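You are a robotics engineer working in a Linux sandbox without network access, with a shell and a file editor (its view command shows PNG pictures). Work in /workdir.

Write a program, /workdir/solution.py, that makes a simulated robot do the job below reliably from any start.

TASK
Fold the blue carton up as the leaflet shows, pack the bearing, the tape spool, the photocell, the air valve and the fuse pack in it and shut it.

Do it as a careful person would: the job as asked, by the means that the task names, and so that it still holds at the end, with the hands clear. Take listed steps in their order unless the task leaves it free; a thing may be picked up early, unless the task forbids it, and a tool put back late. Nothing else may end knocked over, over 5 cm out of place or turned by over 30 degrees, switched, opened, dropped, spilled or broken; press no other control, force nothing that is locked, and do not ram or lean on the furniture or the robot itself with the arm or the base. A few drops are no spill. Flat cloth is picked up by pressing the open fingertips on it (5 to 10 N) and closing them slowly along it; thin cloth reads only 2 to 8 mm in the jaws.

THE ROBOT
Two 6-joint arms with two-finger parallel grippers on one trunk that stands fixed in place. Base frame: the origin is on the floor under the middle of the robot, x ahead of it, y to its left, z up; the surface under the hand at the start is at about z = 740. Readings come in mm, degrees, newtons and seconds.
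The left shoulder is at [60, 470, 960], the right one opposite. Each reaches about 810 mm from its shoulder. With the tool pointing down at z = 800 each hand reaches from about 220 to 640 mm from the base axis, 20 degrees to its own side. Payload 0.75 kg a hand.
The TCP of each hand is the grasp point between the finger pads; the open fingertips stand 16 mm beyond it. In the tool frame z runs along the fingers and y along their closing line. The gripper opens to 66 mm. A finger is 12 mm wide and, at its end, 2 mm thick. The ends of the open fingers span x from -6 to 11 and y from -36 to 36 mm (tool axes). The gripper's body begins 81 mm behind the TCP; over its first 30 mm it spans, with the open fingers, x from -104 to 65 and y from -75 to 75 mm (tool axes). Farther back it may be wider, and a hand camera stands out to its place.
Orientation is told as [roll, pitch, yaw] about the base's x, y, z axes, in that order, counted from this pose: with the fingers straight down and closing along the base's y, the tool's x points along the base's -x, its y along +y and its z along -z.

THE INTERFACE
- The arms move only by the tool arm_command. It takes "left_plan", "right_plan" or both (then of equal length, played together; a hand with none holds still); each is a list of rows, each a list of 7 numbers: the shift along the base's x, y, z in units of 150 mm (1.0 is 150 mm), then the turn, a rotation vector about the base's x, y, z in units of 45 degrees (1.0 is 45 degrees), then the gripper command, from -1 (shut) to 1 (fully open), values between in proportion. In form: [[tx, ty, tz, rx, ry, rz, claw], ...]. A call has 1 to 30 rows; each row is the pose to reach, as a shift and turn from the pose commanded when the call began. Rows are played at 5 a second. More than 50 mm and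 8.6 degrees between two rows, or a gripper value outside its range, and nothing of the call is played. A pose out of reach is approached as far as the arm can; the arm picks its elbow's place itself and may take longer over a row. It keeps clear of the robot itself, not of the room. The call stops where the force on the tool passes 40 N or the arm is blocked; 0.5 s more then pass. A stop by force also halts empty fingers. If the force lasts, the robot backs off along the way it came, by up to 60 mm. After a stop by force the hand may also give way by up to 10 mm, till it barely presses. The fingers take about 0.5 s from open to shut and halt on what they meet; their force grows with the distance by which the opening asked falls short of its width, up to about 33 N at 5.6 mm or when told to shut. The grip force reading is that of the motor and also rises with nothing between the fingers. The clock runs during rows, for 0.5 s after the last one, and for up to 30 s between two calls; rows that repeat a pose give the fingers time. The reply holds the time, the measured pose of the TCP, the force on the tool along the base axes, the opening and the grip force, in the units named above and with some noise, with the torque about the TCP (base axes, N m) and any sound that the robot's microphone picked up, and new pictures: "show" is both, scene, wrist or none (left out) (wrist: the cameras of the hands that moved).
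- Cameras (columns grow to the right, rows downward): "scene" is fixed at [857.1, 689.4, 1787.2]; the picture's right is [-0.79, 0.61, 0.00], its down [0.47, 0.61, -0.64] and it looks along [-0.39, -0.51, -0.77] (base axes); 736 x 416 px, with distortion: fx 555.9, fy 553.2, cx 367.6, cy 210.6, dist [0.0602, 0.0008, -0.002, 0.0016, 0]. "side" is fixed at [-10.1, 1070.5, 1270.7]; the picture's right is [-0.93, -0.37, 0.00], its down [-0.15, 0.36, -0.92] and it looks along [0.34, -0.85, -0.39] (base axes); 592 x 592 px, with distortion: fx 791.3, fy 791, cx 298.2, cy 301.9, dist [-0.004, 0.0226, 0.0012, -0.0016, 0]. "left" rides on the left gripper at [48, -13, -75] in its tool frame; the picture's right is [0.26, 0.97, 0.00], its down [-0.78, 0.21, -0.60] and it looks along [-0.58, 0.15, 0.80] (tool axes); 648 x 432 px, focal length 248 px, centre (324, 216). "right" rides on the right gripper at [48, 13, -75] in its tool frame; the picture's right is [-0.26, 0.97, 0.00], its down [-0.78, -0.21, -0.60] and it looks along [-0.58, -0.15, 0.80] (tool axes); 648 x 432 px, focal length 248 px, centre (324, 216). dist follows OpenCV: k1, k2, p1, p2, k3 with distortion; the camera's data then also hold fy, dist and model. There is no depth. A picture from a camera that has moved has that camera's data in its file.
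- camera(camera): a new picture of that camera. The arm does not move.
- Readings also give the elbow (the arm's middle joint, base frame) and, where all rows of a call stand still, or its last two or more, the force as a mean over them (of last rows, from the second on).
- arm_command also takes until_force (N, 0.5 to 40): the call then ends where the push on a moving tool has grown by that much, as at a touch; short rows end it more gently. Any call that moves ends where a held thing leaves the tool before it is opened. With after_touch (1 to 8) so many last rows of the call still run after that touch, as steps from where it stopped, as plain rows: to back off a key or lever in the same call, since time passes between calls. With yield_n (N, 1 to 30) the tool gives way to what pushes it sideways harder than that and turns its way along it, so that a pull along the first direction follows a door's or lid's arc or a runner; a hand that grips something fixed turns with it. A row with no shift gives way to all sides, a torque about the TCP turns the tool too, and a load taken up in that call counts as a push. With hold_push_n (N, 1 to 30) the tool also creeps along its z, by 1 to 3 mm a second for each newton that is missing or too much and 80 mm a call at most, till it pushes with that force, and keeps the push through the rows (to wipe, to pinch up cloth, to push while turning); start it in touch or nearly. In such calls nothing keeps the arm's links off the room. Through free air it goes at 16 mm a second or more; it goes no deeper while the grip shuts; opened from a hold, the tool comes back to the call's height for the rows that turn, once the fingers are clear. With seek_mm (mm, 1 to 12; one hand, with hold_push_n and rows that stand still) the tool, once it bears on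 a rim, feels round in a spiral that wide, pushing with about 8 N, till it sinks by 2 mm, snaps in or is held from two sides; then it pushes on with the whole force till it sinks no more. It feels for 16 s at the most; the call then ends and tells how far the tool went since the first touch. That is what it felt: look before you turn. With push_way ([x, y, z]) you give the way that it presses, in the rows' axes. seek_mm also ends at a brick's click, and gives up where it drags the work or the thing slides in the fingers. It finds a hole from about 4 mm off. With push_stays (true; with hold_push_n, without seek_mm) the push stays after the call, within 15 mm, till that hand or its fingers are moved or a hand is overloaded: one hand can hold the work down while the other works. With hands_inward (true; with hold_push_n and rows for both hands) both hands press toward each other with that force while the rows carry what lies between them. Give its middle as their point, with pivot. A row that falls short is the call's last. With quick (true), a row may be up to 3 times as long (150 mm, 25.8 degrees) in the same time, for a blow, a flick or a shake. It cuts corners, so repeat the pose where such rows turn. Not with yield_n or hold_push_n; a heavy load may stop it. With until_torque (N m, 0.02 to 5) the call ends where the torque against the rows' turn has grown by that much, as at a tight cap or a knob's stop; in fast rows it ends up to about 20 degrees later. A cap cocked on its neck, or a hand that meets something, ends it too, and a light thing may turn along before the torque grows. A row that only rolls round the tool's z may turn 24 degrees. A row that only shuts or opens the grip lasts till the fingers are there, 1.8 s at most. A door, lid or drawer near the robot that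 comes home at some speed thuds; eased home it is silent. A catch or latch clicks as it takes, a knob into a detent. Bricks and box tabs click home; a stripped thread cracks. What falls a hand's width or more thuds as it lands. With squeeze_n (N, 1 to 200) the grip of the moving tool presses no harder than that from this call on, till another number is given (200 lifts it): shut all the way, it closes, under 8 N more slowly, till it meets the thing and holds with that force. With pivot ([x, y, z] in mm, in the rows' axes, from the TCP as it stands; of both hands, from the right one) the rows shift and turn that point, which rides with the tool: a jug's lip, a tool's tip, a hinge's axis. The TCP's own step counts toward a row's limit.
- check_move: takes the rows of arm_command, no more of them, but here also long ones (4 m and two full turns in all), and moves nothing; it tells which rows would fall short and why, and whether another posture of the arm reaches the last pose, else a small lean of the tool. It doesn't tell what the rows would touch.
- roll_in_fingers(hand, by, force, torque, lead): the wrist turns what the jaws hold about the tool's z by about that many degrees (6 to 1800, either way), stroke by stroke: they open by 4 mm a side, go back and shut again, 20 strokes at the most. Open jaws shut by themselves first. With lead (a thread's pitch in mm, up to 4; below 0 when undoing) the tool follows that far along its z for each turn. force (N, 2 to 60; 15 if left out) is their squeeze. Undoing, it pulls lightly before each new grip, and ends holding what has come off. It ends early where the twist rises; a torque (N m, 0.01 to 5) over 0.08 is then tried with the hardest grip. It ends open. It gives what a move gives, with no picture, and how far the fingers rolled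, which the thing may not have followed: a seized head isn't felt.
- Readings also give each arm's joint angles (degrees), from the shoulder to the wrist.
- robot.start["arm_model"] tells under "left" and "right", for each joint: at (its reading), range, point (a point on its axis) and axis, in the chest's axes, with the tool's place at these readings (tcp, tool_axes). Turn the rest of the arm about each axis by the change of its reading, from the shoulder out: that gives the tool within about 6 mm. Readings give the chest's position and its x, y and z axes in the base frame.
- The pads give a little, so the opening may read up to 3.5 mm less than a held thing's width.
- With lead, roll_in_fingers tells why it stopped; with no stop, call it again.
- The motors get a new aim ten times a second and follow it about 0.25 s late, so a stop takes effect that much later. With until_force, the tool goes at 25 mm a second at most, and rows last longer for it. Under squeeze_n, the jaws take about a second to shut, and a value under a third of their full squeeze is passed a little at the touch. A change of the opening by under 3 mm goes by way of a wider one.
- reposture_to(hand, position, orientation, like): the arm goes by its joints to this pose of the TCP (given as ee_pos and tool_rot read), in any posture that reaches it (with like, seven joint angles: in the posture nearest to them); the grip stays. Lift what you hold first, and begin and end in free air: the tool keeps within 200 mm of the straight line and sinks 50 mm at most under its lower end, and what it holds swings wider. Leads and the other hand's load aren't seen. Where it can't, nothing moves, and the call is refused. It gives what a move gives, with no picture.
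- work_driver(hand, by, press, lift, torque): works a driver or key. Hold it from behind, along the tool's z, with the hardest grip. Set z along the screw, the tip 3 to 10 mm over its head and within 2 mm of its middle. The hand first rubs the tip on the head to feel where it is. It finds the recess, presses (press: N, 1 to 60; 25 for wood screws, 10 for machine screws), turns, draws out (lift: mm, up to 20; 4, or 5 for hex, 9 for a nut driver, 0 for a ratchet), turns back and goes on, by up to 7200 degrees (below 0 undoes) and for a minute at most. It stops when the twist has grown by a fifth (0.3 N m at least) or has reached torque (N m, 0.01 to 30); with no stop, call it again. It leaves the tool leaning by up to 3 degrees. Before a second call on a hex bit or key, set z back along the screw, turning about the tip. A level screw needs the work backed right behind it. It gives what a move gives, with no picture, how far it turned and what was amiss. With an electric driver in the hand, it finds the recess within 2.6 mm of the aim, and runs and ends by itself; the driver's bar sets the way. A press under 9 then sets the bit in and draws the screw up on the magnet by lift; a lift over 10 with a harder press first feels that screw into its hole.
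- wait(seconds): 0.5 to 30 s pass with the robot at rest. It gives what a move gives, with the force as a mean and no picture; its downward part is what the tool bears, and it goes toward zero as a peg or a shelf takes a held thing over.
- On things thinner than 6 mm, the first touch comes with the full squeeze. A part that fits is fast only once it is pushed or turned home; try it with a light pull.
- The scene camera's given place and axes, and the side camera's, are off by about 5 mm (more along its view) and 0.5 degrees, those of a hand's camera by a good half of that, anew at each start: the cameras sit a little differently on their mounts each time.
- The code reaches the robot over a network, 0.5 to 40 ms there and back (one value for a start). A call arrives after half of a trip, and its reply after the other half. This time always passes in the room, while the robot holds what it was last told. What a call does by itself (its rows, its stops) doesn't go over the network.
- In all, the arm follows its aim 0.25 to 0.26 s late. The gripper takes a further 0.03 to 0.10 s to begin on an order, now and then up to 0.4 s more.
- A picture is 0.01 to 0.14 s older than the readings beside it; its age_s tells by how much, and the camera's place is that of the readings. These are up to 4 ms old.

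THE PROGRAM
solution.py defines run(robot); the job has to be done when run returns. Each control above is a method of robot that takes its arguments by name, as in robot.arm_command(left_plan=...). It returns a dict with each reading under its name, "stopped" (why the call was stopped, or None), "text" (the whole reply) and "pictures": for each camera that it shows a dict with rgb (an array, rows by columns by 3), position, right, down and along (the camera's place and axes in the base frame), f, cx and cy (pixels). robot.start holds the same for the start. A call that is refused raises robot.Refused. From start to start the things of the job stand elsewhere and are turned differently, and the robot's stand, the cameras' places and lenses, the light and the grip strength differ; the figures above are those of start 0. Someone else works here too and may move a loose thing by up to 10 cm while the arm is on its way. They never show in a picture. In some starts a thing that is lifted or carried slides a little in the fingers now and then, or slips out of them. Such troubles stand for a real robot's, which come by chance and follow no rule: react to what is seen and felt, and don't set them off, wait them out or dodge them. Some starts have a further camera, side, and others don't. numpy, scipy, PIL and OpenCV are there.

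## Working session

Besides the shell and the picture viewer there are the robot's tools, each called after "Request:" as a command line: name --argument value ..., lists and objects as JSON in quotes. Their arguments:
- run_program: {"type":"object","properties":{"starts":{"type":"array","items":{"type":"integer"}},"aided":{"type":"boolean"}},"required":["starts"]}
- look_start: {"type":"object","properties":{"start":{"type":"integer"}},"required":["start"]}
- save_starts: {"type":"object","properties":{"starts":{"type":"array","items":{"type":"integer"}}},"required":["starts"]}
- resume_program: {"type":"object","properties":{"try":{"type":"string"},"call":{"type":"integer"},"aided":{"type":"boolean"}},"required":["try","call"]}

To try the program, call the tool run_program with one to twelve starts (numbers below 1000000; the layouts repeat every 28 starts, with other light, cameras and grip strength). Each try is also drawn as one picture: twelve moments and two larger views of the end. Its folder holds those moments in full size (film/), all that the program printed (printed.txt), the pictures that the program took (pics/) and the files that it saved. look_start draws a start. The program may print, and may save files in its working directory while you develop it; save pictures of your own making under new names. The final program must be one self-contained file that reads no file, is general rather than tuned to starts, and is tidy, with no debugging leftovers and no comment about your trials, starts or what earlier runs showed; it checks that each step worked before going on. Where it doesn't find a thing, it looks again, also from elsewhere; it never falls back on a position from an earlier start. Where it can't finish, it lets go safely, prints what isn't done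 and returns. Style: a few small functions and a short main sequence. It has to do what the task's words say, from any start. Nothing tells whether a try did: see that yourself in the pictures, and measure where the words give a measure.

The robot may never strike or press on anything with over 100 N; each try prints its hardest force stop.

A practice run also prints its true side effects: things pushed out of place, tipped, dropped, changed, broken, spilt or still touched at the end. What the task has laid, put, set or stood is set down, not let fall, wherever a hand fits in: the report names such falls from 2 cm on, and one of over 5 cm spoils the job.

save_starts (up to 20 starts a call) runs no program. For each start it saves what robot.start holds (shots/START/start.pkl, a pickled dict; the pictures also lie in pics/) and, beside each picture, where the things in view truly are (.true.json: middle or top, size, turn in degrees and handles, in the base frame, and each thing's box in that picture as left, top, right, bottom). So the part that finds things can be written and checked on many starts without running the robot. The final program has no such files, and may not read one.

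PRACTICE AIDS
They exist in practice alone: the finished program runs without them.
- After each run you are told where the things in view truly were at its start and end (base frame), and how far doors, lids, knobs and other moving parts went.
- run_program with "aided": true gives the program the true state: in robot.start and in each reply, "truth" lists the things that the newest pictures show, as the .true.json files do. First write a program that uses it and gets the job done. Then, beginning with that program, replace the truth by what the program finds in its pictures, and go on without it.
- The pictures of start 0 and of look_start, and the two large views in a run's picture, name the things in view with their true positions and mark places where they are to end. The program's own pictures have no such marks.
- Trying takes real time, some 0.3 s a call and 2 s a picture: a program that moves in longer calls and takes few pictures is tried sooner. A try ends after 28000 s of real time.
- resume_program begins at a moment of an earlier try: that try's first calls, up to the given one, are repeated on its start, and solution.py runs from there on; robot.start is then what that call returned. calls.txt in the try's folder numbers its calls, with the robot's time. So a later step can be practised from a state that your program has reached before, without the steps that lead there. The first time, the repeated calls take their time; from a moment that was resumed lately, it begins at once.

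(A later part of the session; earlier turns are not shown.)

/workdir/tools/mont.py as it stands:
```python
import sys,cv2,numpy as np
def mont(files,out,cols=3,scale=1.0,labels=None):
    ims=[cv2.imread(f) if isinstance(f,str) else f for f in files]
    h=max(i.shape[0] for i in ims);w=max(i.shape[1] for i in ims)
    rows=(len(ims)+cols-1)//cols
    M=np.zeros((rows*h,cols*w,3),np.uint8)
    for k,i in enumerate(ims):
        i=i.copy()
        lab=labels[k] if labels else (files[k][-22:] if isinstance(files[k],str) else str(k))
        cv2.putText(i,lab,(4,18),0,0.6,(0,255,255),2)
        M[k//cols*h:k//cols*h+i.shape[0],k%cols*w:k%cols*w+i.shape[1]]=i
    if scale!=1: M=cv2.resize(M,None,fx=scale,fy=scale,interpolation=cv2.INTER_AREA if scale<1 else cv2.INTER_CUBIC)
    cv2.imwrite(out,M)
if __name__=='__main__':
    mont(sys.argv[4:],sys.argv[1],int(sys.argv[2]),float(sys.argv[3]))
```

View /workdir/tmp/m.png

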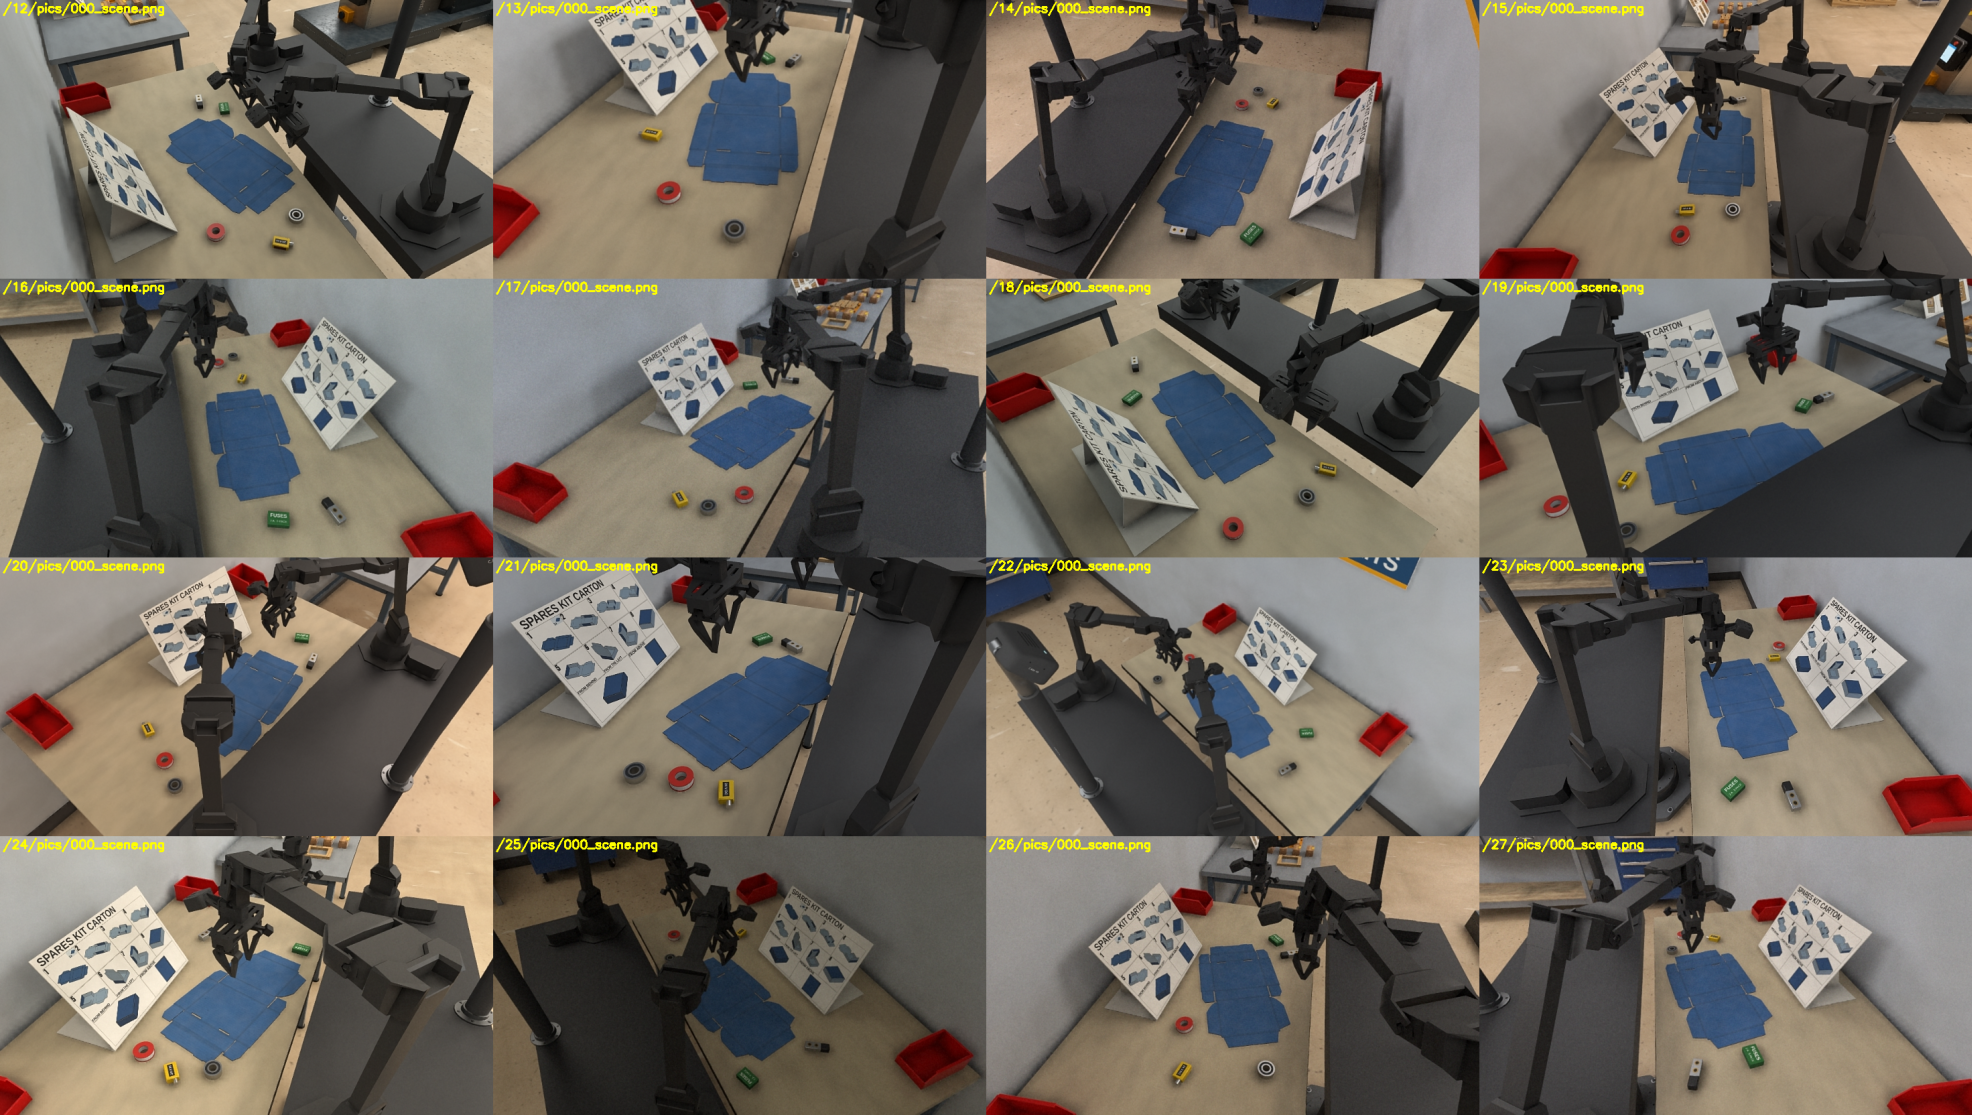

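View /workdir/tmp/a.png

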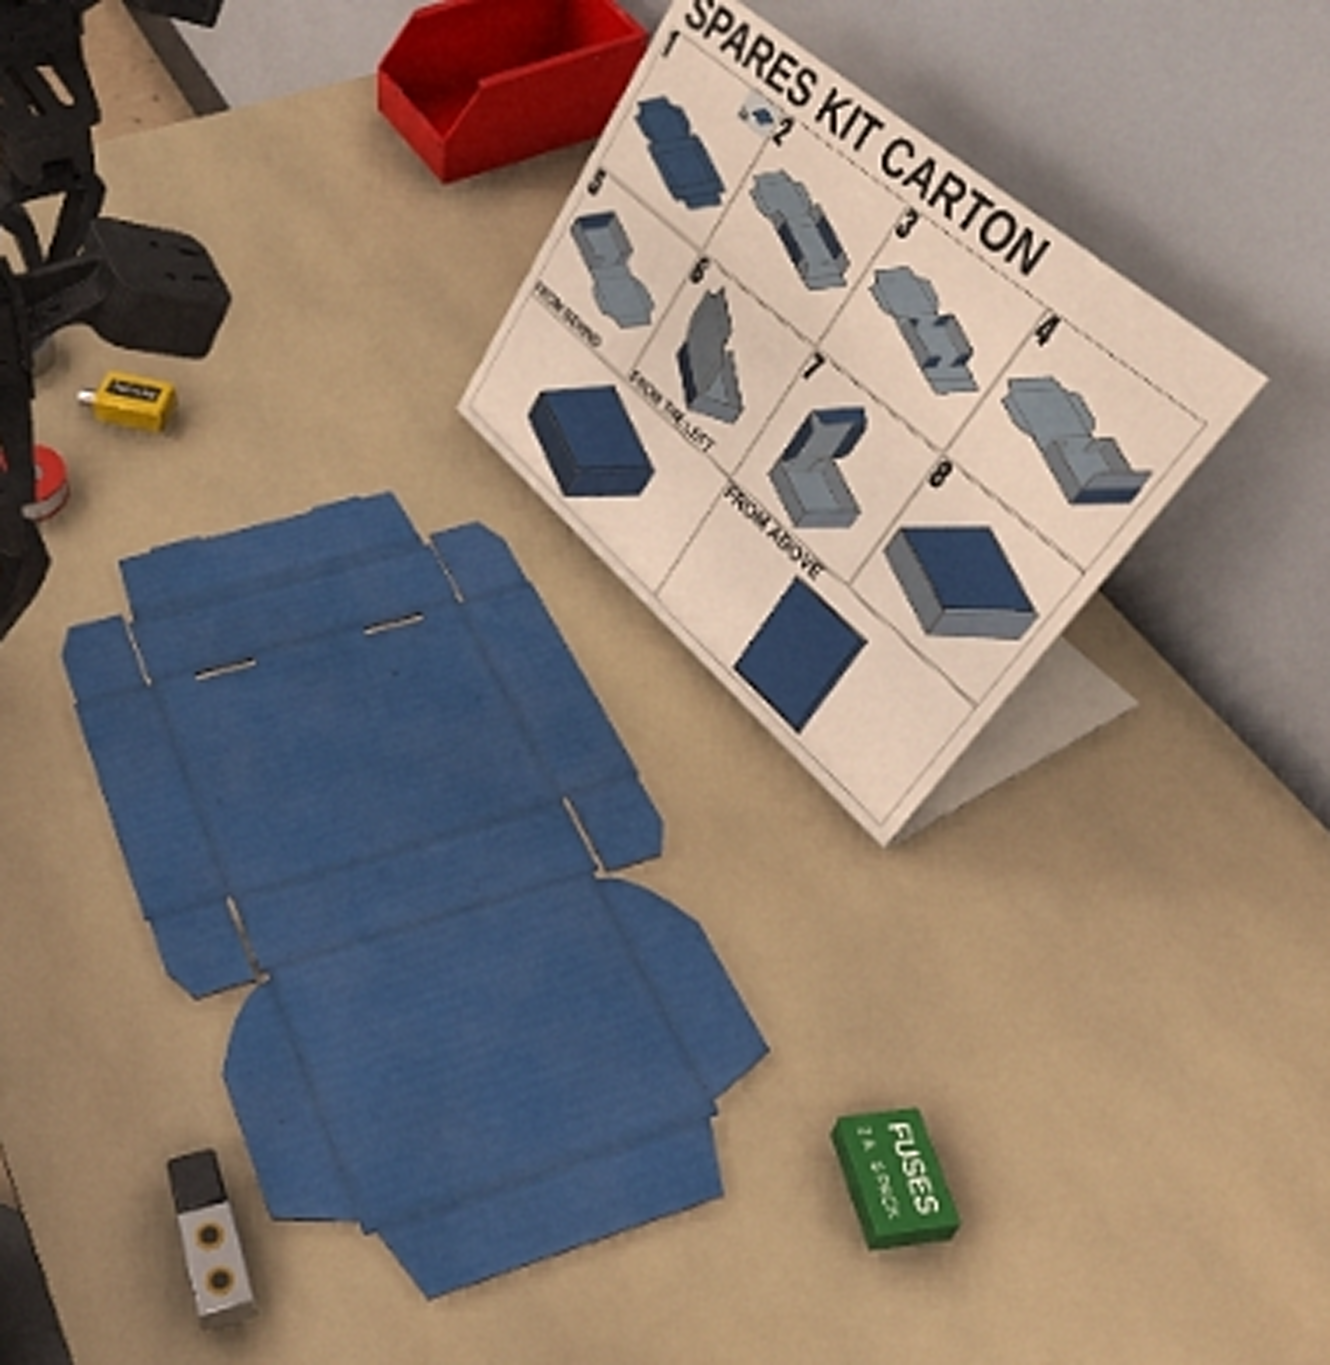

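```bash
cd /workdir; python3 - <<'E'
import json,glob,os,numpy as np,collections,pickle
D=collections.defaultdict(lambda:collections.defaultdict(list))
names=set()
for s in range(28):
    T={}
    for f in glob.glob(f'/workdir/shots/{s}/pics/*.true.json'):
        for t in json.load(open(f))['things']: T[t['name']]=t
    names|=set(T)
    c=T['blue carton'];
    d=np.array(T['blue carton lid flap']['centre'] if 'blue carton lid flap' in T else T['blue carton back wall']['centre'])-np.array(T['blue carton inner wall']['centre'] if 'blue carton inner wall' in T else c['centre'])
    a=np.arctan2(d[1],d[0])-np.pi/2
    R=np.array([[np.cos(a),-np.sin(a),0],[np.sin(a),np.cos(a),0],[0,0,1]])
    for n,t in T.items():
        if 'moves' in t:
            D[n]['centre'].append(R.T@(np.array(t['centre'])-c['centre']))
            D[n]['pivot'].append(R.T@(np.array(t['pivot'])-c['centre']))
            D[n]['axis'].append(R.T@np.array(t['axis']))
            D[n]['so'].append(t['shut_open']); D[n]['now'].append([t['now']])
            if 'handles' in t: D[n]['h'].append(R.T@(np.array(t['handles'][0])-c['centre']))
    st=pickle.load(open(f'shots/{s}/start.pkl','rb'))
    print(s,st['left_ee_pos'],st['right_ee_pos'],st['chest position'],st['arm_model']['left']['point'][1],st['pictures']['scene']['position'],st['pictures']['scene']['f'],st['pictures']['left']['f'],st['pictures']['side']['position'],st['pictures']['side']['f'])
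for n,d in D.items(): print(n,len(d['centre']),{k:np.round(np.mean(v,0),1).tolist() for k,v in d.items()})
print(names)
E
python3 -c "import mujoco"; python3 -c "import matplotlib"; python3 -c "import numba"; which gcc g++ cc clang; python3 --version; ls $(python3 -c "import numpy,os;print(os.path.dirname(os.path.dirname(numpy.__file__)))")
```

```text
0 [375.3, 181.5, 985.2] [322.1, -143.5, 1027.8] [0.0, -0.1, 960.1] [60.0, 470.0, 0.0] [ 857.1  689.4 1787.2] 555.9 248.3 [ -10.1 1070.5 1270.7] 791.3
1 [275.2, 88.5, 1064.2] [377.2, -177.2, 994.1] [0.2, 0.1, 959.8] [60.0, 470.0, 0.0] [-5.0000e-01 -1.0663e+03  1.5430e+03] 555.9 248.3 [  43.4  631.9 1172.8] 754.1
2 [378.0, 175.3, 989.6] [278.8, -73.7, 1024.8] [-0.0, -0.2, 960.2] [60.0, 470.0, 0.0] [ 225.8 -612.7 1564.1] 516.1 248.3 [ -203.7 -1414.3  1516.2] 791.3
3 [323.3, 143.2, 1049.0] [318.5, -152.7, 1065.4] [0.1, -0.1, 959.9] [60.0, 470.0, 0.0] [ 640.3  527.4 1565.6] 386.0 248.3 [  -9.4 1122.  1326.6] 791.3
4 [340.0, 242.7, 1057.9] [336.2, -105.5, 975.1] [0.1, -0.0, 959.9] [60.0, 470.0, 0.0] [ 610.5  693.  1569.6] 418.0 248.3 [  78.8 -797.5 1111.9] 682.1
5 [331.2, 255.3, 1065.9] [286.3, -26.5, 1019.4] [-0.1, -0.0, 960.1] [60.0, 470.0, 0.0] [ 246.7 -750.  1432.9] 527.1 248.3 [  -2.4  935.2 1268.8] 743.0
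6 [371.1, 191.4, 1013.3] [346.2, -63.8, 964.3] [-0.0, 0.2, 959.8] [60.0, 470.0, 0.0] [-236.6  408.8 1542.2] 476.6 248.3 [   -9.7 -1702.2  1242.1] 791.3
7 [310.2, 169.6, 1073.0] [275.2, -86.3, 1066.6] [-0.1, 0.2, 960.0] [60.0, 470.0, 0.0] [ 140.8  756.  1418. ] 423.6 248.3 [ 724.   842.9 1185.5] 554.9
8 [324.3, 140.1, 1011.2] [268.7, -104.0, 1071.2] [-0.1, -0.1, 959.9] [60.0, 470.0, 0.0] [ 203.   657.7 1444.1] 383.9 248.3 [ -541.7 -1250.8  1487.4] 791.3
9 [342.7, 338.6, 974.3] [349.6, -37.6, 995.1] [-0.2, -0.0, 960.1] [60.0, 470.0, 0.0] [ -66.2 1080.2 1570. ] 555.9 248.3 [ 275.4 -710.3 1127.2] 637.3
10 [320.1, 149.4, 1011.5] [313.4, -162.5, 1035.2] [0.1, -0.1, 960.0] [60.0, 470.0, 0.0] [ 159.3 -744.7 1536.2] 412.4 248.3 [  121.1 -1315.7  1112.3] 791.3
11 [325.4, 307.5, 1037.7] [350.4, -32.4, 972.0] [0.1, 0.0, 960.0] [60.0, 470.0, 0.0] [ 322.8 1150.6 1560.3] 555.9 248.3 [  88.8 2045.2 1740.9] 791.3
12 [365.0, 203.2, 1035.7] [337.9, -98.6, 945.0] [0.0, -0.0, 959.8] [60.0, 470.0, 0.0] [ 784.   826.6 1726.9] 555.9 248.3 [ 231.4 -861.6 1246.3] 637.6
13 [358.8, 213.7, 1031.3] [402.6, -105.1, 963.6] [0.1, -0.0, 960.0] [60.0, 470.0, 0.0] [ 173.1  756.1 1372.8] 503.1 248.3 [-257.8 -900.  1422. ] 791.3
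14 [330.4, 124.0, 990.1] [325.1, -136.8, 1041.2] [-0.0, -0.0, 960.0] [60.0, 470.0, 0.0] [ 687.4 -910.5 1684.6] 555.9 248.3 [ 244.3  817.7 1235.6] 644.7
15 [394.9, 215.7, 1011.7] [337.1, -101.1, 1002.4] [0.1, 0.3, 960.1] [60.0, 470.0, 0.0] [ 321.7  755.8 1465.2] 372.2 248.3 [ 129.8 1582.8 1434.4] 791.3
16 [268.9, 106.2, 1062.6] [273.2, -92.2, 1073.0] [0.1, 0.0, 959.9] [60.0, 470.0, 0.0] [ 213.9 -745.3 1530.7] 430.9 248.3 [ -82.4 1115.2 1402.1] 791.3
17 [315.1, 160.7, 1058.1] [334.9, -108.7, 1000.0] [-0.1, 0.0, 960.2] [60.0, 470.0, 0.0] [   3.  1018.9 1534.4] 555.9 248.3 [ 310.5 -889.4 1056.8] 745.8
18 [394.1, 332.9, 1002.0] [283.8, -50.5, 1041.1] [-0.1, 0.1, 960.0] [60.0, 470.0, 0.0] [ 821.3  574.4 1539.9] 455.5 248.3 [ -56.2 1647.6 1252.6] 791.3
19 [387.5, 311.1, 1060.0] [343.8, -76.1, 990.6] [-0.3, 0.0, 960.1] [60.0, 470.0, 0.0] [-254.6  521.9 1444.7] 555.9 248.3 [  225.  -1234.   1217.4] 791.3
20 [322.6, 144.3, 1051.2] [330.5, -122.6, 1031.4] [0.1, 0.2, 959.9] [60.0, 470.0, 0.0] [-212.3  666.8 1842.3] 555.9 248.3 [  56.2  820.3 1226. ] 735.9
21 [363.8, 284.7, 1064.9] [283.9, -45.2, 1066.1] [0.0, -0.0, 960.1] [60.0, 470.0, 0.0] [ 126.2  780.8 1368.3] 533.0 248.3 [ 137.9 -780.3 1069.6] 610.3
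22 [316.2, 159.0, 1044.1] [279.1, -72.2, 1030.5] [-0.2, 0.0, 960.0] [60.0, 470.0, 0.0] [-245.9 -843.1 2164.8] 555.9 248.3 [ 287.   814.3 1256.2] 617.6
23 [349.5, 687.2, 994.5] [363.5, -204.2, 980.2] [-0.0, 0.1, 960.1] [60.0, 470.0, 0.0] [ 319.7 -872.2 1491.5] 416.6 248.3 [  -55.4 -1639.4  1461.8] 791.3
24 [324.1, 263.7, 1058.8] [284.1, -49.5, 1041.2] [0.0, -0.2, 960.0] [60.0, 470.0, 0.0] [ 120.3  777.4 1489.1] 507.2 248.3 [  34.5 -731.  1289. ] 548.5
25 [320.9, 148.1, 1053.5] [324.1, -139.0, 1061.0] [-0.0, -0.0, 960.0] [60.0, 470.0, 0.0] [   2.3 -900.2 1801.5] 555.9 248.3 [  81.7 -910.8 1070.3] 605.6
26 [282.3, 57.7, 1054.6] [451.2, -389.3, 970.4] [0.0, -0.0, 960.1] [60.0, 470.0, 0.0] [ 325.1  576.7 1470.3] 426.5 248.3 [ -38.1 -840.  1182.3] 783.2
27 [367.1, 327.9, 1028.3] [349.6, -42.5, 998.5] [0.0, -0.2, 960.0] [60.0, 470.0, 0.0] [ 302.2 -681.7 1367.4] 402.9 248.3 [ 181.8  895.3 1219.7] 641.7
blue carton right front ear 22 {'centre': [120.3, -107.5, 0.0], 'pivot': [121.2, -78.3, 0.0], 'axis': [-1.0, 0.0, 0.0], 'so': [90.0, 0.0], 'now': [0.0], 'h': [116.1, -130.1, 0.0]}
blue carton right side 20 {'centre': [120.7, -0.1, 0.0], 'pivot': [96.5, -0.1, 0.0], 'axis': [-0.0, -1.0, 0.0], 'so': [90.0, 0.0], 'now': [0.0]}
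blue carton front wall 20 {'centre': [-0.1, -105.7, 0.0], 'pivot': [-0.0, -81.7, 0.0], 'axis': [-1.0, 0.0, 0.0], 'so': [90.0, 0.0], 'now': [0.0]}
blue carton wall top 22 {'centre': [-0.1, -133.2, 0.0], 'pivot': [-0.2, -129.6, 0.0], 'axis': [-1.0, 0.0, 0.0], 'so': [90.0, 0.0], 'now': [0.0]}
blue carton inner wall 20 {'centre': [-0.1, -160.2, 0.0], 'pivot': [-0.0, -136.3, 0.0], 'axis': [-1.0, 0.0, 0.0], 'so': [90.0, 0.0], 'now': [0.0], 'h': [0.1, -175.8, 0.0]}
blue carton lid 25 {'centre': [0.0, 206.2, 0.0], 'pivot': [-0.0, 129.7, 0.0], 'axis': [1.0, -0.0, 0.0], 'so': [90.0, 0.0], 'now': [0.0]}
blue carton right lid wing 25 {'centre': [110.5, 209.3, 0.0], 'pivot': [92.0, 206.3, 0.0], 'axis': [-0.0, -1.0, 0.0], 'so': [90.0, 0.0], 'now': [0.0], 'h': [124.0, 220.3, 0.0]}
blue carton lid flap 18 {'centre': [-0.0, 302.4, 0.0], 'pivot': [0.1, 282.9, 0.0], 'axis': [1.0, -0.0, 0.0], 'so': [90.0, 0.0], 'now': [0.0], 'h': [0.0, 314.7, 0.0]}
blue carton back wall 27 {'centre': [0.0, 105.7, 0.0], 'pivot': [0.1, 81.6, 0.0], 'axis': [1.0, -0.0, 0.0], 'so': [90.0, 0.0], 'now': [0.0]}
blue carton right back ear 24 {'centre': [120.5, 105.1, 0.0], 'pivot': [121.2, 78.2, 0.0], 'axis': [1.0, -0.0, 0.0], 'so': [90.0, 0.0], 'now': [0.0], 'h': [116.2, 125.7, 0.0]}
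blue carton left back ear 8 {'centre': [-120.4, 105.6, 0.0], 'pivot': [-121.3, 78.4, 0.0], 'axis': [1.0, -0.0, 0.0], 'so': [90.0, 0.0], 'now': [0.0], 'h': [-110.9, 125.8, 0.0]}
blue carton left lid wing 11 {'centre': [-110.4, 209.4, 0.0], 'pivot': [-92.1, 206.5, 0.0], 'axis': [0.0, 1.0, 0.0], 'so': [90.0, 0.0], 'now': [0.0], 'h': [-124.1, 220.6, 0.0]}
blue carton left side 5 {'centre': [-120.7, 0.2, 0.0], 'pivot': [-96.6, 0.1, 0.0], 'axis': [0.0, 1.0, 0.0], 'so': [90.0, 0.0], 'now': [0.0]}
blue carton left front ear 5 {'centre': [-120.4, -107.6, 0.0], 'pivot': [-121.0, -78.2, 0.0], 'axis': [-1.0, 0.0, 0.0], 'so': [90.0, 0.0], 'now': [0.0], 'h': [-110.6, -130.2, 0.0]}
{'blue carton right back ear', 'blue carton left lid wing', 'blue carton inside', 'blue carton inner wall', 'blue carton', 'blue carton right lid wing', 'blue carton right side', 'blue carton back wall', 'blue carton right front ear', 'blue carton wall top', 'tape spool', 'air valve', 'blue carton left side', 'blue carton left front ear', 'fuse pack', 'blue carton lid flap', 'bearing', 'photocell', 'blue carton front wall', 'blue carton left back ear', 'blue carton lid'}
Python 3.13.15
OpenGL
PIL
__pycache__
absl
absl_py-2.2.2.dist-info
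etils
etils-1.12.0.dist-info
fsspec
fsspec-2024.12.0.dist-info
glfw
glfw-2.10.0.dist-info
importlib_resources
importlib_resources-6.4.4.dist-info
mujoco
mujoco-3.10.0.dist-info
mujoco.libs
numpy
numpy-2.3.5.dist-info
numpy.libs
pillow-12.3.0.dist-info
pillow.libs
pyopengl-3.1.10.dist-info
scipy
scipy-1.16.1.dist-info
scipy.libs
typing_extensions-4.15.0.dist-info
typing_extensions.py
zipp
zipp-3.21.0.dist-infoTraceback (most recent call last):
  File "<string>", line 1, in <module>
    import matplotlib
ModuleNotFoundError: No module named 'matplotlib'
Traceback (most recent call last):
  File "<string>", line 1, in <module>
    import numba
ModuleNotFoundError: No module named 'numba'
which: no gcc in (/usr/local/sbin:/usr/local/bin:/usr/sbin:/usr/bin:/sbin:/bin)
which: no g++ in (/usr/local/sbin:/usr/local/bin:/usr/sbin:/usr/bin:/sbin:/bin)
which: no cc in (/usr/local/sbin:/usr/local/bin:/usr/sbin:/usr/bin:/sbin:/bin)
which: no clang in (/usr/local/sbin:/usr/local/bin:/usr/sbin:/usr/bin:/sbin:/bin)
```

```bash
cd /workdir; mkdir -p dev; cat > dev/base.py <<'E'
import pickle, time
import numpy as np, cv2
from scipy.spatial.transform import Rotation as Rot
np.set_printoptions(precision=1, suppress=True, linewidth=200)
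R0 = np.diag([-1., 1., -1.])
def rpy2R(rpy): return Rot.from_euler('xyz', rpy, degrees=True).as_matrix() @ R0
def R2rpy(R): return Rot.from_matrix(R @ R0).as_euler('xyz', degrees=True)
def rot(axis, deg):
    a = np.array({'x':[1,0,0],'y':[0,1,0],'z':[0,0,1]}[axis] if isinstance(axis,str) else axis, float)
    return Rot.from_rotvec(a/np.linalg.norm(a)*np.radians(deg)).as_matrix()
class Bot:
    def __init__(s, robot):
        s.r = robot; s.last = robot.start; s.log = []
        s.p = {h: np.array(s.last[h+'_ee_pos'], float) for h in ('left','right')}
        s.R = {h: rpy2R(s.last[h+'_tool_rot']) for h in ('left','right')}
        s.g = {h: s.last[h+'_gripper_width']/33-1 for h in ('left','right')}
        s.T = {}
        s.note(s.last, 'start')
    def note(s, r, tag):
        for t in r.get('truth', []) or []:
            if isinstance(t, dict): s.T[t['name']] = t
        s.log.append(dict(tag=tag, r=r, p={h:v.copy() for h,v in s.p.items()}, R={h:v.copy() for h,v in s.R.items()}))
    def move(s, tag='', step=30, **kw):
        goals = {h: kw.pop(h) for h in ('left','right') if h in kw}
        n = 1
        for h,(p,R,g) in goals.items():
            p = s.p[h] if p is None else np.array(p,float); R = s.R[h] if R is None else R; g = s.g[h] if g is None else g
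            goals[h] = (p,R,g)
            n = max(n, int(np.ceil(np.linalg.norm(p-s.p[h])/step)), int(np.ceil(np.degrees(Rot.from_matrix(R@s.R[h].T).magnitude())/7)))
        left = n
        while left > 0:
            m = min(left, 28); plans = {}
            for h,(p,R,g) in goals.items():
                d = (p-s.p[h])/left; w = Rot.from_matrix(R@s.R[h].T).as_rotvec()/left
                plans[h+'_plan'] = [[*map(float,d*k/150), *map(float,np.degrees(w)*k/45), float(np.clip(g,-1,1))] for k in list(range(1,m+1))]
                s.p[h] = s.p[h]+d*m; s.R[h] = Rot.from_rotvec(w*m).as_matrix()@s.R[h]; s.g[h] = g
            s.last = s.r.arm_command(**plans, **kw); left -= m
            s.note(s.last, tag)
            if s.last['stopped']: break
        for h in goals:
            r = s.last
            print(tag, h, 't', r['clock'], 'cmd', s.p[h], R2rpy(s.R[h]), 'got', r[h+'_ee_pos'], r[h+'_tool_rot'], 'F', r[h+'_ft_force'], 'w', r[h+'_gripper_width'], r['stopped'] or '')
        return s.last
    def cam(s, c, tag=''):
        r = s.r.camera(camera=c); s.note(r, tag); return r
    def save(s): pickle.dump(s.log, open('log.pkl','wb'))
E
cat > tools/geo.py <<'E'
import numpy as np,cv2
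def ray(c,uv):
    K=np.array([[c['f'],0,c['cx']],[0,c.get('fy',c['f']),c['cy']],[0,0,1]])
    n=cv2.undistortPoints(np.array(uv,float).reshape(-1,1,2),K,np.array(c.get('dist',[0]*5),float)).reshape(-1,2)
    return n[:,:1]*c['right']+n[:,1:]*c['down']+c['along']
def onz(c,uv,z=740):
    d=ray(c,uv);return c['position']+d*((z-c['position'][2])/d[:,2:])
E
python3 - <<'E'
import sys,pickle;sys.path.insert(0,'tools')
from geo import *
s=pickle.load(open('shots/0/start.pkl','rb'))
c=s['pictures']['scene']
print(onz(c,[[290,372],[222,272],[245,65],[585,385],[0,170]]))
E
cat > dev/e1.py <<'E'
def run(robot):
    b = Bot(robot)
    print(type(robot.start.get('truth')), str(robot.start.get('truth'))[:300])
    t=time.time()
    try:
        r = b.move('leaf', left=([640,120,960], rpy2R([0,-25,0]), 1), right=([320,-300,1000],None,None))
        print(r['text']); print(r.keys(), time.time()-t)
        r = b.cam('left'); print(r.keys(), r['text'], time.time()-t)
        b.move('leaf', left=([690,170,950], rpy2R([0,-30,0]), 1)); b.cam('left')
        b.move('leaf', left=([690,40,950], rpy2R([0,-30,0]), 1)); b.cam('left')
        b.move('top', left=([490,100,880], rpy2R([0,0,-26]), 1)); b.cam('left')
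        b.move('top', left=([400,170,800], rpy2R([0,0,-26]), 1)); b.cam('left'); b.cam('side')
        b.move('top', left=([400,170,800], rpy2R([0,0,-26]), -1)); b.move('top', left=(None,None,None)); b.cam('left'); b.cam('side')
        b.move('hand', left=([400,130,950], rpy2R([0,-40,-90]), 1), right=([400,-60,930], rpy2R([0,0,90]), -1)); b.cam('left'); b.cam('side')
        b.move('hand', right=([400,-60,930], rpy2R([0,0,0]), -1)); b.cam('left'); b.cam('side')
        print(robot.check_move(left_plan=[[3,0,0,0,0,0,1]]))
        print(time.time()-t)
    finally:
        b.save()
E
cat dev/base.py dev/e1.py > solution.py
```

```text
[[ 699.03340917  231.16650904  740.        ]
 [ 693.68514075  -61.46652347  740.        ]
 [ 267.84845141 -711.46519128  740.        ]
 [ 260.51133432  595.82968498  740.        ]
 [ 988.89605391 -683.12543701  740.        ]]
```

Request:
run_program --starts '[0]' --aided true

```text
start 0: the program ran to its end; ended at 17 s after 22 calls; force stops 0; side effects: none; picture: runs/003_start0/film.png
truly, at the start (base frame, mm): blue carton middle [452.0, 33.0, 741.0], turned 154.0 degrees; bearing middle [345.0, 330.0, 749.0], turned 102.0 degrees; blue carton inside top [451.0, 32.0, 743.0], turned 154.0 degrees; tape spool middle [496.0, 269.0, 749.0], turned -50.0 degrees; photocell middle [323.0, 240.0, 749.0], turned 54.0 degrees; air valve middle [385.0, -416.0, 750.0], turned -107.0 degrees; fuse pack middle [590.0, -228.0, 749.0], turned 32.0 degrees; blue carton right front ear middle [392.0, 183.0, 741.0], turned to -0.0 degrees (shut 90.0, open 0.0); blue carton right side middle [344.0, 87.0, 741.0], turned to 0.0 degrees (shut 90.0, open 0.0); blue carton front wall middle [499.0, 128.0, 741.0], turned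 to -0.0 degrees (shut 90.0, open 0.0); blue carton wall top middle [511.0, 153.0, 741.0], turned to -0.0 degrees (shut 90.0, open 0.0); blue carton inner wall middle [523.0, 177.0, 741.0], turned to 0.0 degrees (shut 90.0, open 0.0); blue carton lid middle [360.0, -151.0, 741.0], turned to 0.0 degrees (shut 90.0, open 0.0); blue carton right lid wing middle [259.0, -105.0, 741.0], turned to 0.0 degrees (shut 90.0, open 0.0); blue carton lid flap middle [317.0, -237.0, 741.0], turned to 0.0 degrees (shut 90.0, open 0.0); blue carton back wall middle [405.0, -61.0, 741.0], turned to -0.0 degrees (shut 90.0, open 0.0)
truly, at the end (base frame, mm): blue carton middle [452.0, 33.0, 741.0], turned 154.0 degrees; bearing middle [345.0, 330.0, 749.0], turned 102.0 degrees; blue carton inside top [451.0, 32.0, 743.0], turned 154.0 degrees; tape spool middle [496.0, 269.0, 749.0], turned -50.0 degrees; photocell middle [323.0, 240.0, 749.0], turned 54.0 degrees; air valve middle [385.0, -416.0, 750.0], turned -107.0 degrees; fuse pack middle [590.0, -228.0, 749.0], turned 32.0 degrees; blue carton back wall middle [405.0, -61.0, 741.0], turned to -0.0 degrees (shut 90.0, open 0.0); blue carton right back ear middle [297.0, -7.0, 741.0], turned to 0.0 degrees (shut 90.0, open 0.0); blue carton lid middle [360.0, -151.0, 741.0], turned to 0.0 degrees (shut 90.0, open 0.0); blue carton right front ear middle [392.0, 183.0, 741.0], turned to -0.0 degrees (shut 90.0, open 0.0); blue carton left back ear middle [513.0, -114.0, 741.0], turned to 0.0 degrees (shut 90.0, open 0.0); blue carton right side middle [344.0, 87.0, 741.0], turned to 0.0 degrees (shut 90.0, open 0.0); blue carton right lid wing middle [259.0, -105.0, 741.0], turned to 0.0 degrees (shut 90.0, open 0.0); blue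 carton left side middle [560.0, -20.0, 741.0], turned to 0.0 degrees (shut 90.0, open 0.0); blue carton left lid wing middle [457.0, -203.0, 741.0], turned to 0.0 degrees (shut 90.0, open 0.0)
truly, parts that move: blue carton right front ear turns from 90 (shut) to 0 (open) degrees: -0 at the start, -0 to -0 on the way, -0 at the end; blue carton right side turns from 90 (shut) to 0 (open) degrees: 0 at the start, 0 to 0 on the way, 0 at the end; blue carton front wall turns from 90 (shut) to 0 (open) degrees: -0 at the start, -0 to -0 on the way, -0 at the end; blue carton wall top turns from 90 (shut) to 0 (open) degrees: -0 at the start, -0 to -0 on the way, -0 at the end; blue carton inner wall turns from 90 (shut) to 0 (open) degrees: 0 at the start, 0 to 0 on the way, 0 at the end; blue carton lid turns from 90 (shut) to 0 (open) degrees: 0 at the start, 0 to 0 on the way, 0 at the end; blue carton right lid wing turns from 90 (shut) to 0 (open) degrees: 0 at the start, 0 to 0 on the way, 0 at the end; blue carton lid flap turns from 90 (shut) to 0 (open) degrees: 0 at the start, 0 to 0 on the way, 0 at the end
32.0, 743.0], 'size': [166.0, 126.0], 'yaw': 154.0}, {'name': 'tape spool', 'centre': [496.0, 269.0, 749.0], 'size': [54.0, 54.0, 18.0], 'yaw': -50.0, 'tilt': 0, 'foot_top_z': [740.0, 758.0]}, {'name': 'photocell', 'centre': [323.0, 240.0, 749.0], 'size': [60.0, 32.0, 19.0], 'yaw': 54.0, 'tilt': 0, 'foot_top_z': [740.0, 759.0]}, {'name': 'air valve', 'centre': [385.0, -416.0, 750.0], 'size': [78.0, 26.0, 21.0], 'yaw': -107.0, 'tilt': 0, 'foot_top_z': [740.0, 761.0]}, {'name': 'fuse pack', 'centre': [590.0, -228.0, 749.0], 'size': [60.0, 40.0, 19.0], 'yaw': 32.0, 'tilt': 0, 'foot_top_z': [740.0, 759.0]}, {'name': 'blue carton back wall', 'centre': [405.0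, -61.0, 741.0], 'moves': 'turns', 'axis': [-0.9, 0.45, 0.0], 'pivot': [415.0, -40.0, 741.0], 'now': -0.0, 'shut_open': [90.0, 0.0]}, {'name': 'blue carton right back ear', 'centre': [297.0, -7.0, 741.0], 'handles': [[292.0, -27.0, 741.0]], 'moves': 'turns', 'axis': [-0.9, 0.45, 0.0], 'pivot': [308.0, 17.0, 741.0], 'now': 0.0, 'shut_open': [90.0, 0.0]}, {'name': 'blue carton lid', 'centre': [360.0, -151.0, 741.0], 'moves': 'turns', 'axis': [-0.9, 0.45, 0.0], 'pivot': [394.0, -83.0, 741.0], 'now': 0.0, 'shut_open': [90.0, 0.0]}, {'name': 'blue carton right front ear', 'centre': [392.0, 183.0, 741.0], 'handles': [[406.0, 202.0, 741.0]], 'moves': 'turns', 'axis': [0.9, -0.45, 0.0], 'pivot': [378.0, 157.0, 741.0], 'now': -0.0, 'shut_open': [90.0, 0.0]}, {'name': 'blue carton left back ear', 'centre': [513.0, -114.0, 741.0], 'handles': [[495.0, -129.0, 741.0]], 'moves': 'turns', 'axis': [-0.9, 0.45, 0.0], 'pivot': [525.0, -91.0, 741.0], 'now': 0.0, 'shut_open': [90.0, 0.0]}, {'name': 'blue carton right side', 'centre': [344.0, 87.0, 741.0], 'moves': 'turns', 'axis': [0.45, 0.9, 0.0], 'pivot': [365.0, 76.0, 741.0], 'now': 0.0, 'shut_open': [90.0, 0.0]}, {'name': 'blue carton right lid wing', 'centre': [259.0, -105.0, 741.0], 'handles': [[242.0, -109.0, 741.0]], 'moves': 'turns', 'axis': [0.45, 0.9, 0.0], 'pivot': [277.0, -110.0, 741.0], 'now': 0.0, 'shut_open': [90.0, 0.0]}, {'name': 'blue carton left side', 'centre': [560.0, -20.0, 741.0], 'moves': 'turns', 'axis': [-0.45, -0.9, 0.0], 'pivot': [538.0, -10.0, 741.0], 'now': 0.0, 'shut_open': [90.0, 0.0]}, {'name': 'blue carton left lid wing', 'centre': [457.0, -203.0, 741.0], 'handles': [[464.0, -219.0, 741.0]], 'moves': 'turns', 'axis': [-0.45, -0.9, 0.0], 'pivot': [442.0, -192.0, 741.0], 'now': 0.0, 'shut_open': [90.0, 0.0]}],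 'pictures': {}}
28.068309783935547
```

```bash
cd /workdir; ls runs runs/003_start0 runs/003_start0/pics; cut -c1-600 runs/003_start0/printed.txt; cat runs/003_start0/calls.txt | cut -c1-200 | head -8; python3 tools/mont.py tmp/m.png 3 1 runs/003_start0/pics/*left.png
```

```text
runs:
003_start0

runs/003_start0:
calls.txt
film
film.png
log.pkl
pics
printed.txt
solution.py

runs/003_start0/pics:
000_left.json
000_left.png
000_right.json
000_right.png
000_scene.json
000_scene.png
000_side.json
000_side.png
002_left.json
002_left.png
004_left.json
004_left.png
006_left.json
006_left.png
009_left.json
009_left.png
011_left.json
011_left.png
012_side.json
012_side.png
015_left.json
015_left.png
016_side.json
016_side.png
019_left.json
019_left.png
020_side.json
020_side.png
022_left.json
022_left.png
023_side.json
023_side.png
<class 'list'> [{'name': 'blue carton', 'centre': [452.0, 33.0, 741.0], 'size': [193.0, 163.0, 3.0], 'yaw': 154.0, 'tilt': 0, 'foot_top_z': [740.0, 743.0]}, {'name': 'bearing', 'centre': [345.0, 330.0, 749.0], 'size': [47.0, 47.0, 18.0], 'yaw': 102.0, 'tilt': 0, 'foot_top_z': [740.0, 758.0]}, {'name': 'blue carton
leaf left t 2.4 cmd [640. 120. 960.] [ -0. -25.   0.] got [591.9, 128.3, 961.3] [0.1, -20.2, -0.2] F [-3.6, 3.1, 0.8] w 65.9 
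leaf right t 2.4 cmd [ 320. -300. 1000.] [-0.6  0.6  0.2] got [319.5, -282.3, 1003.3] [-0.7, 1.2, 0.1] F [5.6, 5.1, 1.9] w 65.9 
clock: 2.4
left_ee_pos: [591.9, 128.3, 961.3]
left_tool_rot: [0.1, -20.2, -0.2]
left_ft_force: [-3.6, 3.1, 0.8]
left_moment: [-0.15, -0.11, -0.05]
left_gripper_width: 65.9
left_gripper_force: 0.0
left_joint angles: [36.4, 59.4, 0.0, 13.6, -11.8, 90.5, 34.4]
left_elbow: [292.0, 298.9, 1061.0]
left hand out of reach, approached as far as the arm can: row 9 (row 9: the arm is stretched; short by 22.0 mm and 2.0 degrees)
right_ee_pos: [319.5, -282.3, 1003.3]
right_tool_rot: [-0.7, 1.2, 0.1]
right_ft_force: [5.6, 5.1, 1.9]
right_moment: [-0.17, 0.17, 0.01]
right_gripper_width: 65.9
right_gripper_force: 0.1
right_joint angles: [35.8, -5.3, 0.0, 107.1, 0.1, 79.6, 35.6]
right_elbow: [85.1, -452.0, 1264.2]
left joints allow a turn about the tool's z of: [210.0, -140.0]
right joints allow a turn about the tool's z of: [140.0, -210.0]
chest position: [0.0, -0.1, 960.1]
chest axes: [[1.0, 0.0, 0.0], [0.0, 1.0, 0.0], [0.0, 0.0, 1.0]]
dict_keys(['stopped', 'text', 'clock', 'left_ee_pos', 'left_tool_rot', 'left_ft_force', 'left_moment', 'left_gripper_width', 'left_gripper_force', 'left_joint angles', 'left_elbow', 'left hand out of reach, approached as far as the arm can', 'right_ee_pos', 'right_tool_rot', 'right_ft_force', 'right_moment', 'right_gripper_width', 'right_gripper_force', 'right_joint angles', 'right_elbow', "left joints allow a turn about the tool's z of", "right joints allow a turn about the tool's z of", 'chest position', 'chest axes', 'truth', 'pictures']) 2.01788067817688
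dict_keys(['stopped', 'text', 'taken', 'truth', 'pictures']) taken 2.9562230110168457
leaf left t 3.8 cmd [690. 170. 950.] [ -0. -30.   0.] got [640.8, 180.7, 938.4] [0.5, -24.2, -0.2] F [-5.2, 3.4, -2.8] w 65.9 
leaf left t 4.7 cmd [690.  40. 950.] [ -0. -30.   0.] got [638.9, 164.4, 949.2] [-0.1, -25.0, -0.2] F [-4.7, 3.5, 0.8] w 65.9 
top left t 7.1 cmd [490. 100. 880.] [ -0.   0. -26.] got [437.7, 226.1, 875.9] [-0.3, 5.4, -25.7] F [8.2, -3.9, -2.1] w 65.9 
top left t 8.6 cmd [400. 170. 800.] [  0.   0. -26.] got [344.8, 296.7, 802.6] [-0.4, 5.2, -26.1] F [6.2, -4.3, -3.9] w 65.9 
top left t 9.8 cmd [400. 170. 800.] [  0.   0. -26.] got [344.4, 296.9, 802.6] [-0.5, 5.2, -26.4] F [5.6, -3.5, -3.4] w 0.0 
top left t 10.5 cmd [400. 170. 800.] [  0.   0. -26.] got [344.4, 297.0, 802.7] [-0.5, 5.2, -26.3] F [5.3, -2.9, -3.1] w 0.0 
hand left t 13.9 cmd [400. 130. 950.] [  0. -40. -90.] got [345.7, 257.5, 949.5] [-3.0, -35.3, -88.4] F [0.1, -0.3, -4.3] w 65.9 
hand right t 13.9 cmd [400. -60. 930.] [ 0.  0. 90.] got [397.3, -46.5, 931.4] [1.4, 0.1, 89.6] F [-8.0, -10.6, -1.9] w 0.0 
hand right t 17.1 cmd [400. -60. 930.] [ 0.  0. -0.] got [401.2, -46.3, 927.2] [-0.4, 0.2, 0.1] F [-4.6, -5.6, -1.8] w 0.0 
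{'stopped': None, 'text': 'left hand would fall short: row 1 (row 1: the arm is stretched; short by 170.0 mm and 0.0 degrees; no clear posture reaches the last pose from here)', 'left hand would fall short': 'row 1 (row 1: the arm is stretched; short by 170.0 mm and 0.0 degrees; no clear posture reaches the last pose from here)', 'truth': [{'name': 'blue carton', 'centre': [452.0, 33.0, 741.0], 'size': [193.0, 163.0, 3.0], 'yaw': 154.0, 'tilt': 0, 'foot_top_z': [740.0, 743.0]}, {'name': 'bearing', 'centre': [345.0, 330.0, 749.0], 'size': [47.0, 47.0, 18.0], 'yaw': 102.0, 'tilt': 0, 'foot_top_z
28.068309783935547
1 2.4 s arm_command
2 2.4 s camera
3 3.8 s arm_command
4 3.8 s camera
5 4.7 s arm_command
6 4.7 s camera
7 7.1 s arm_command
8 7.1 s camera
```

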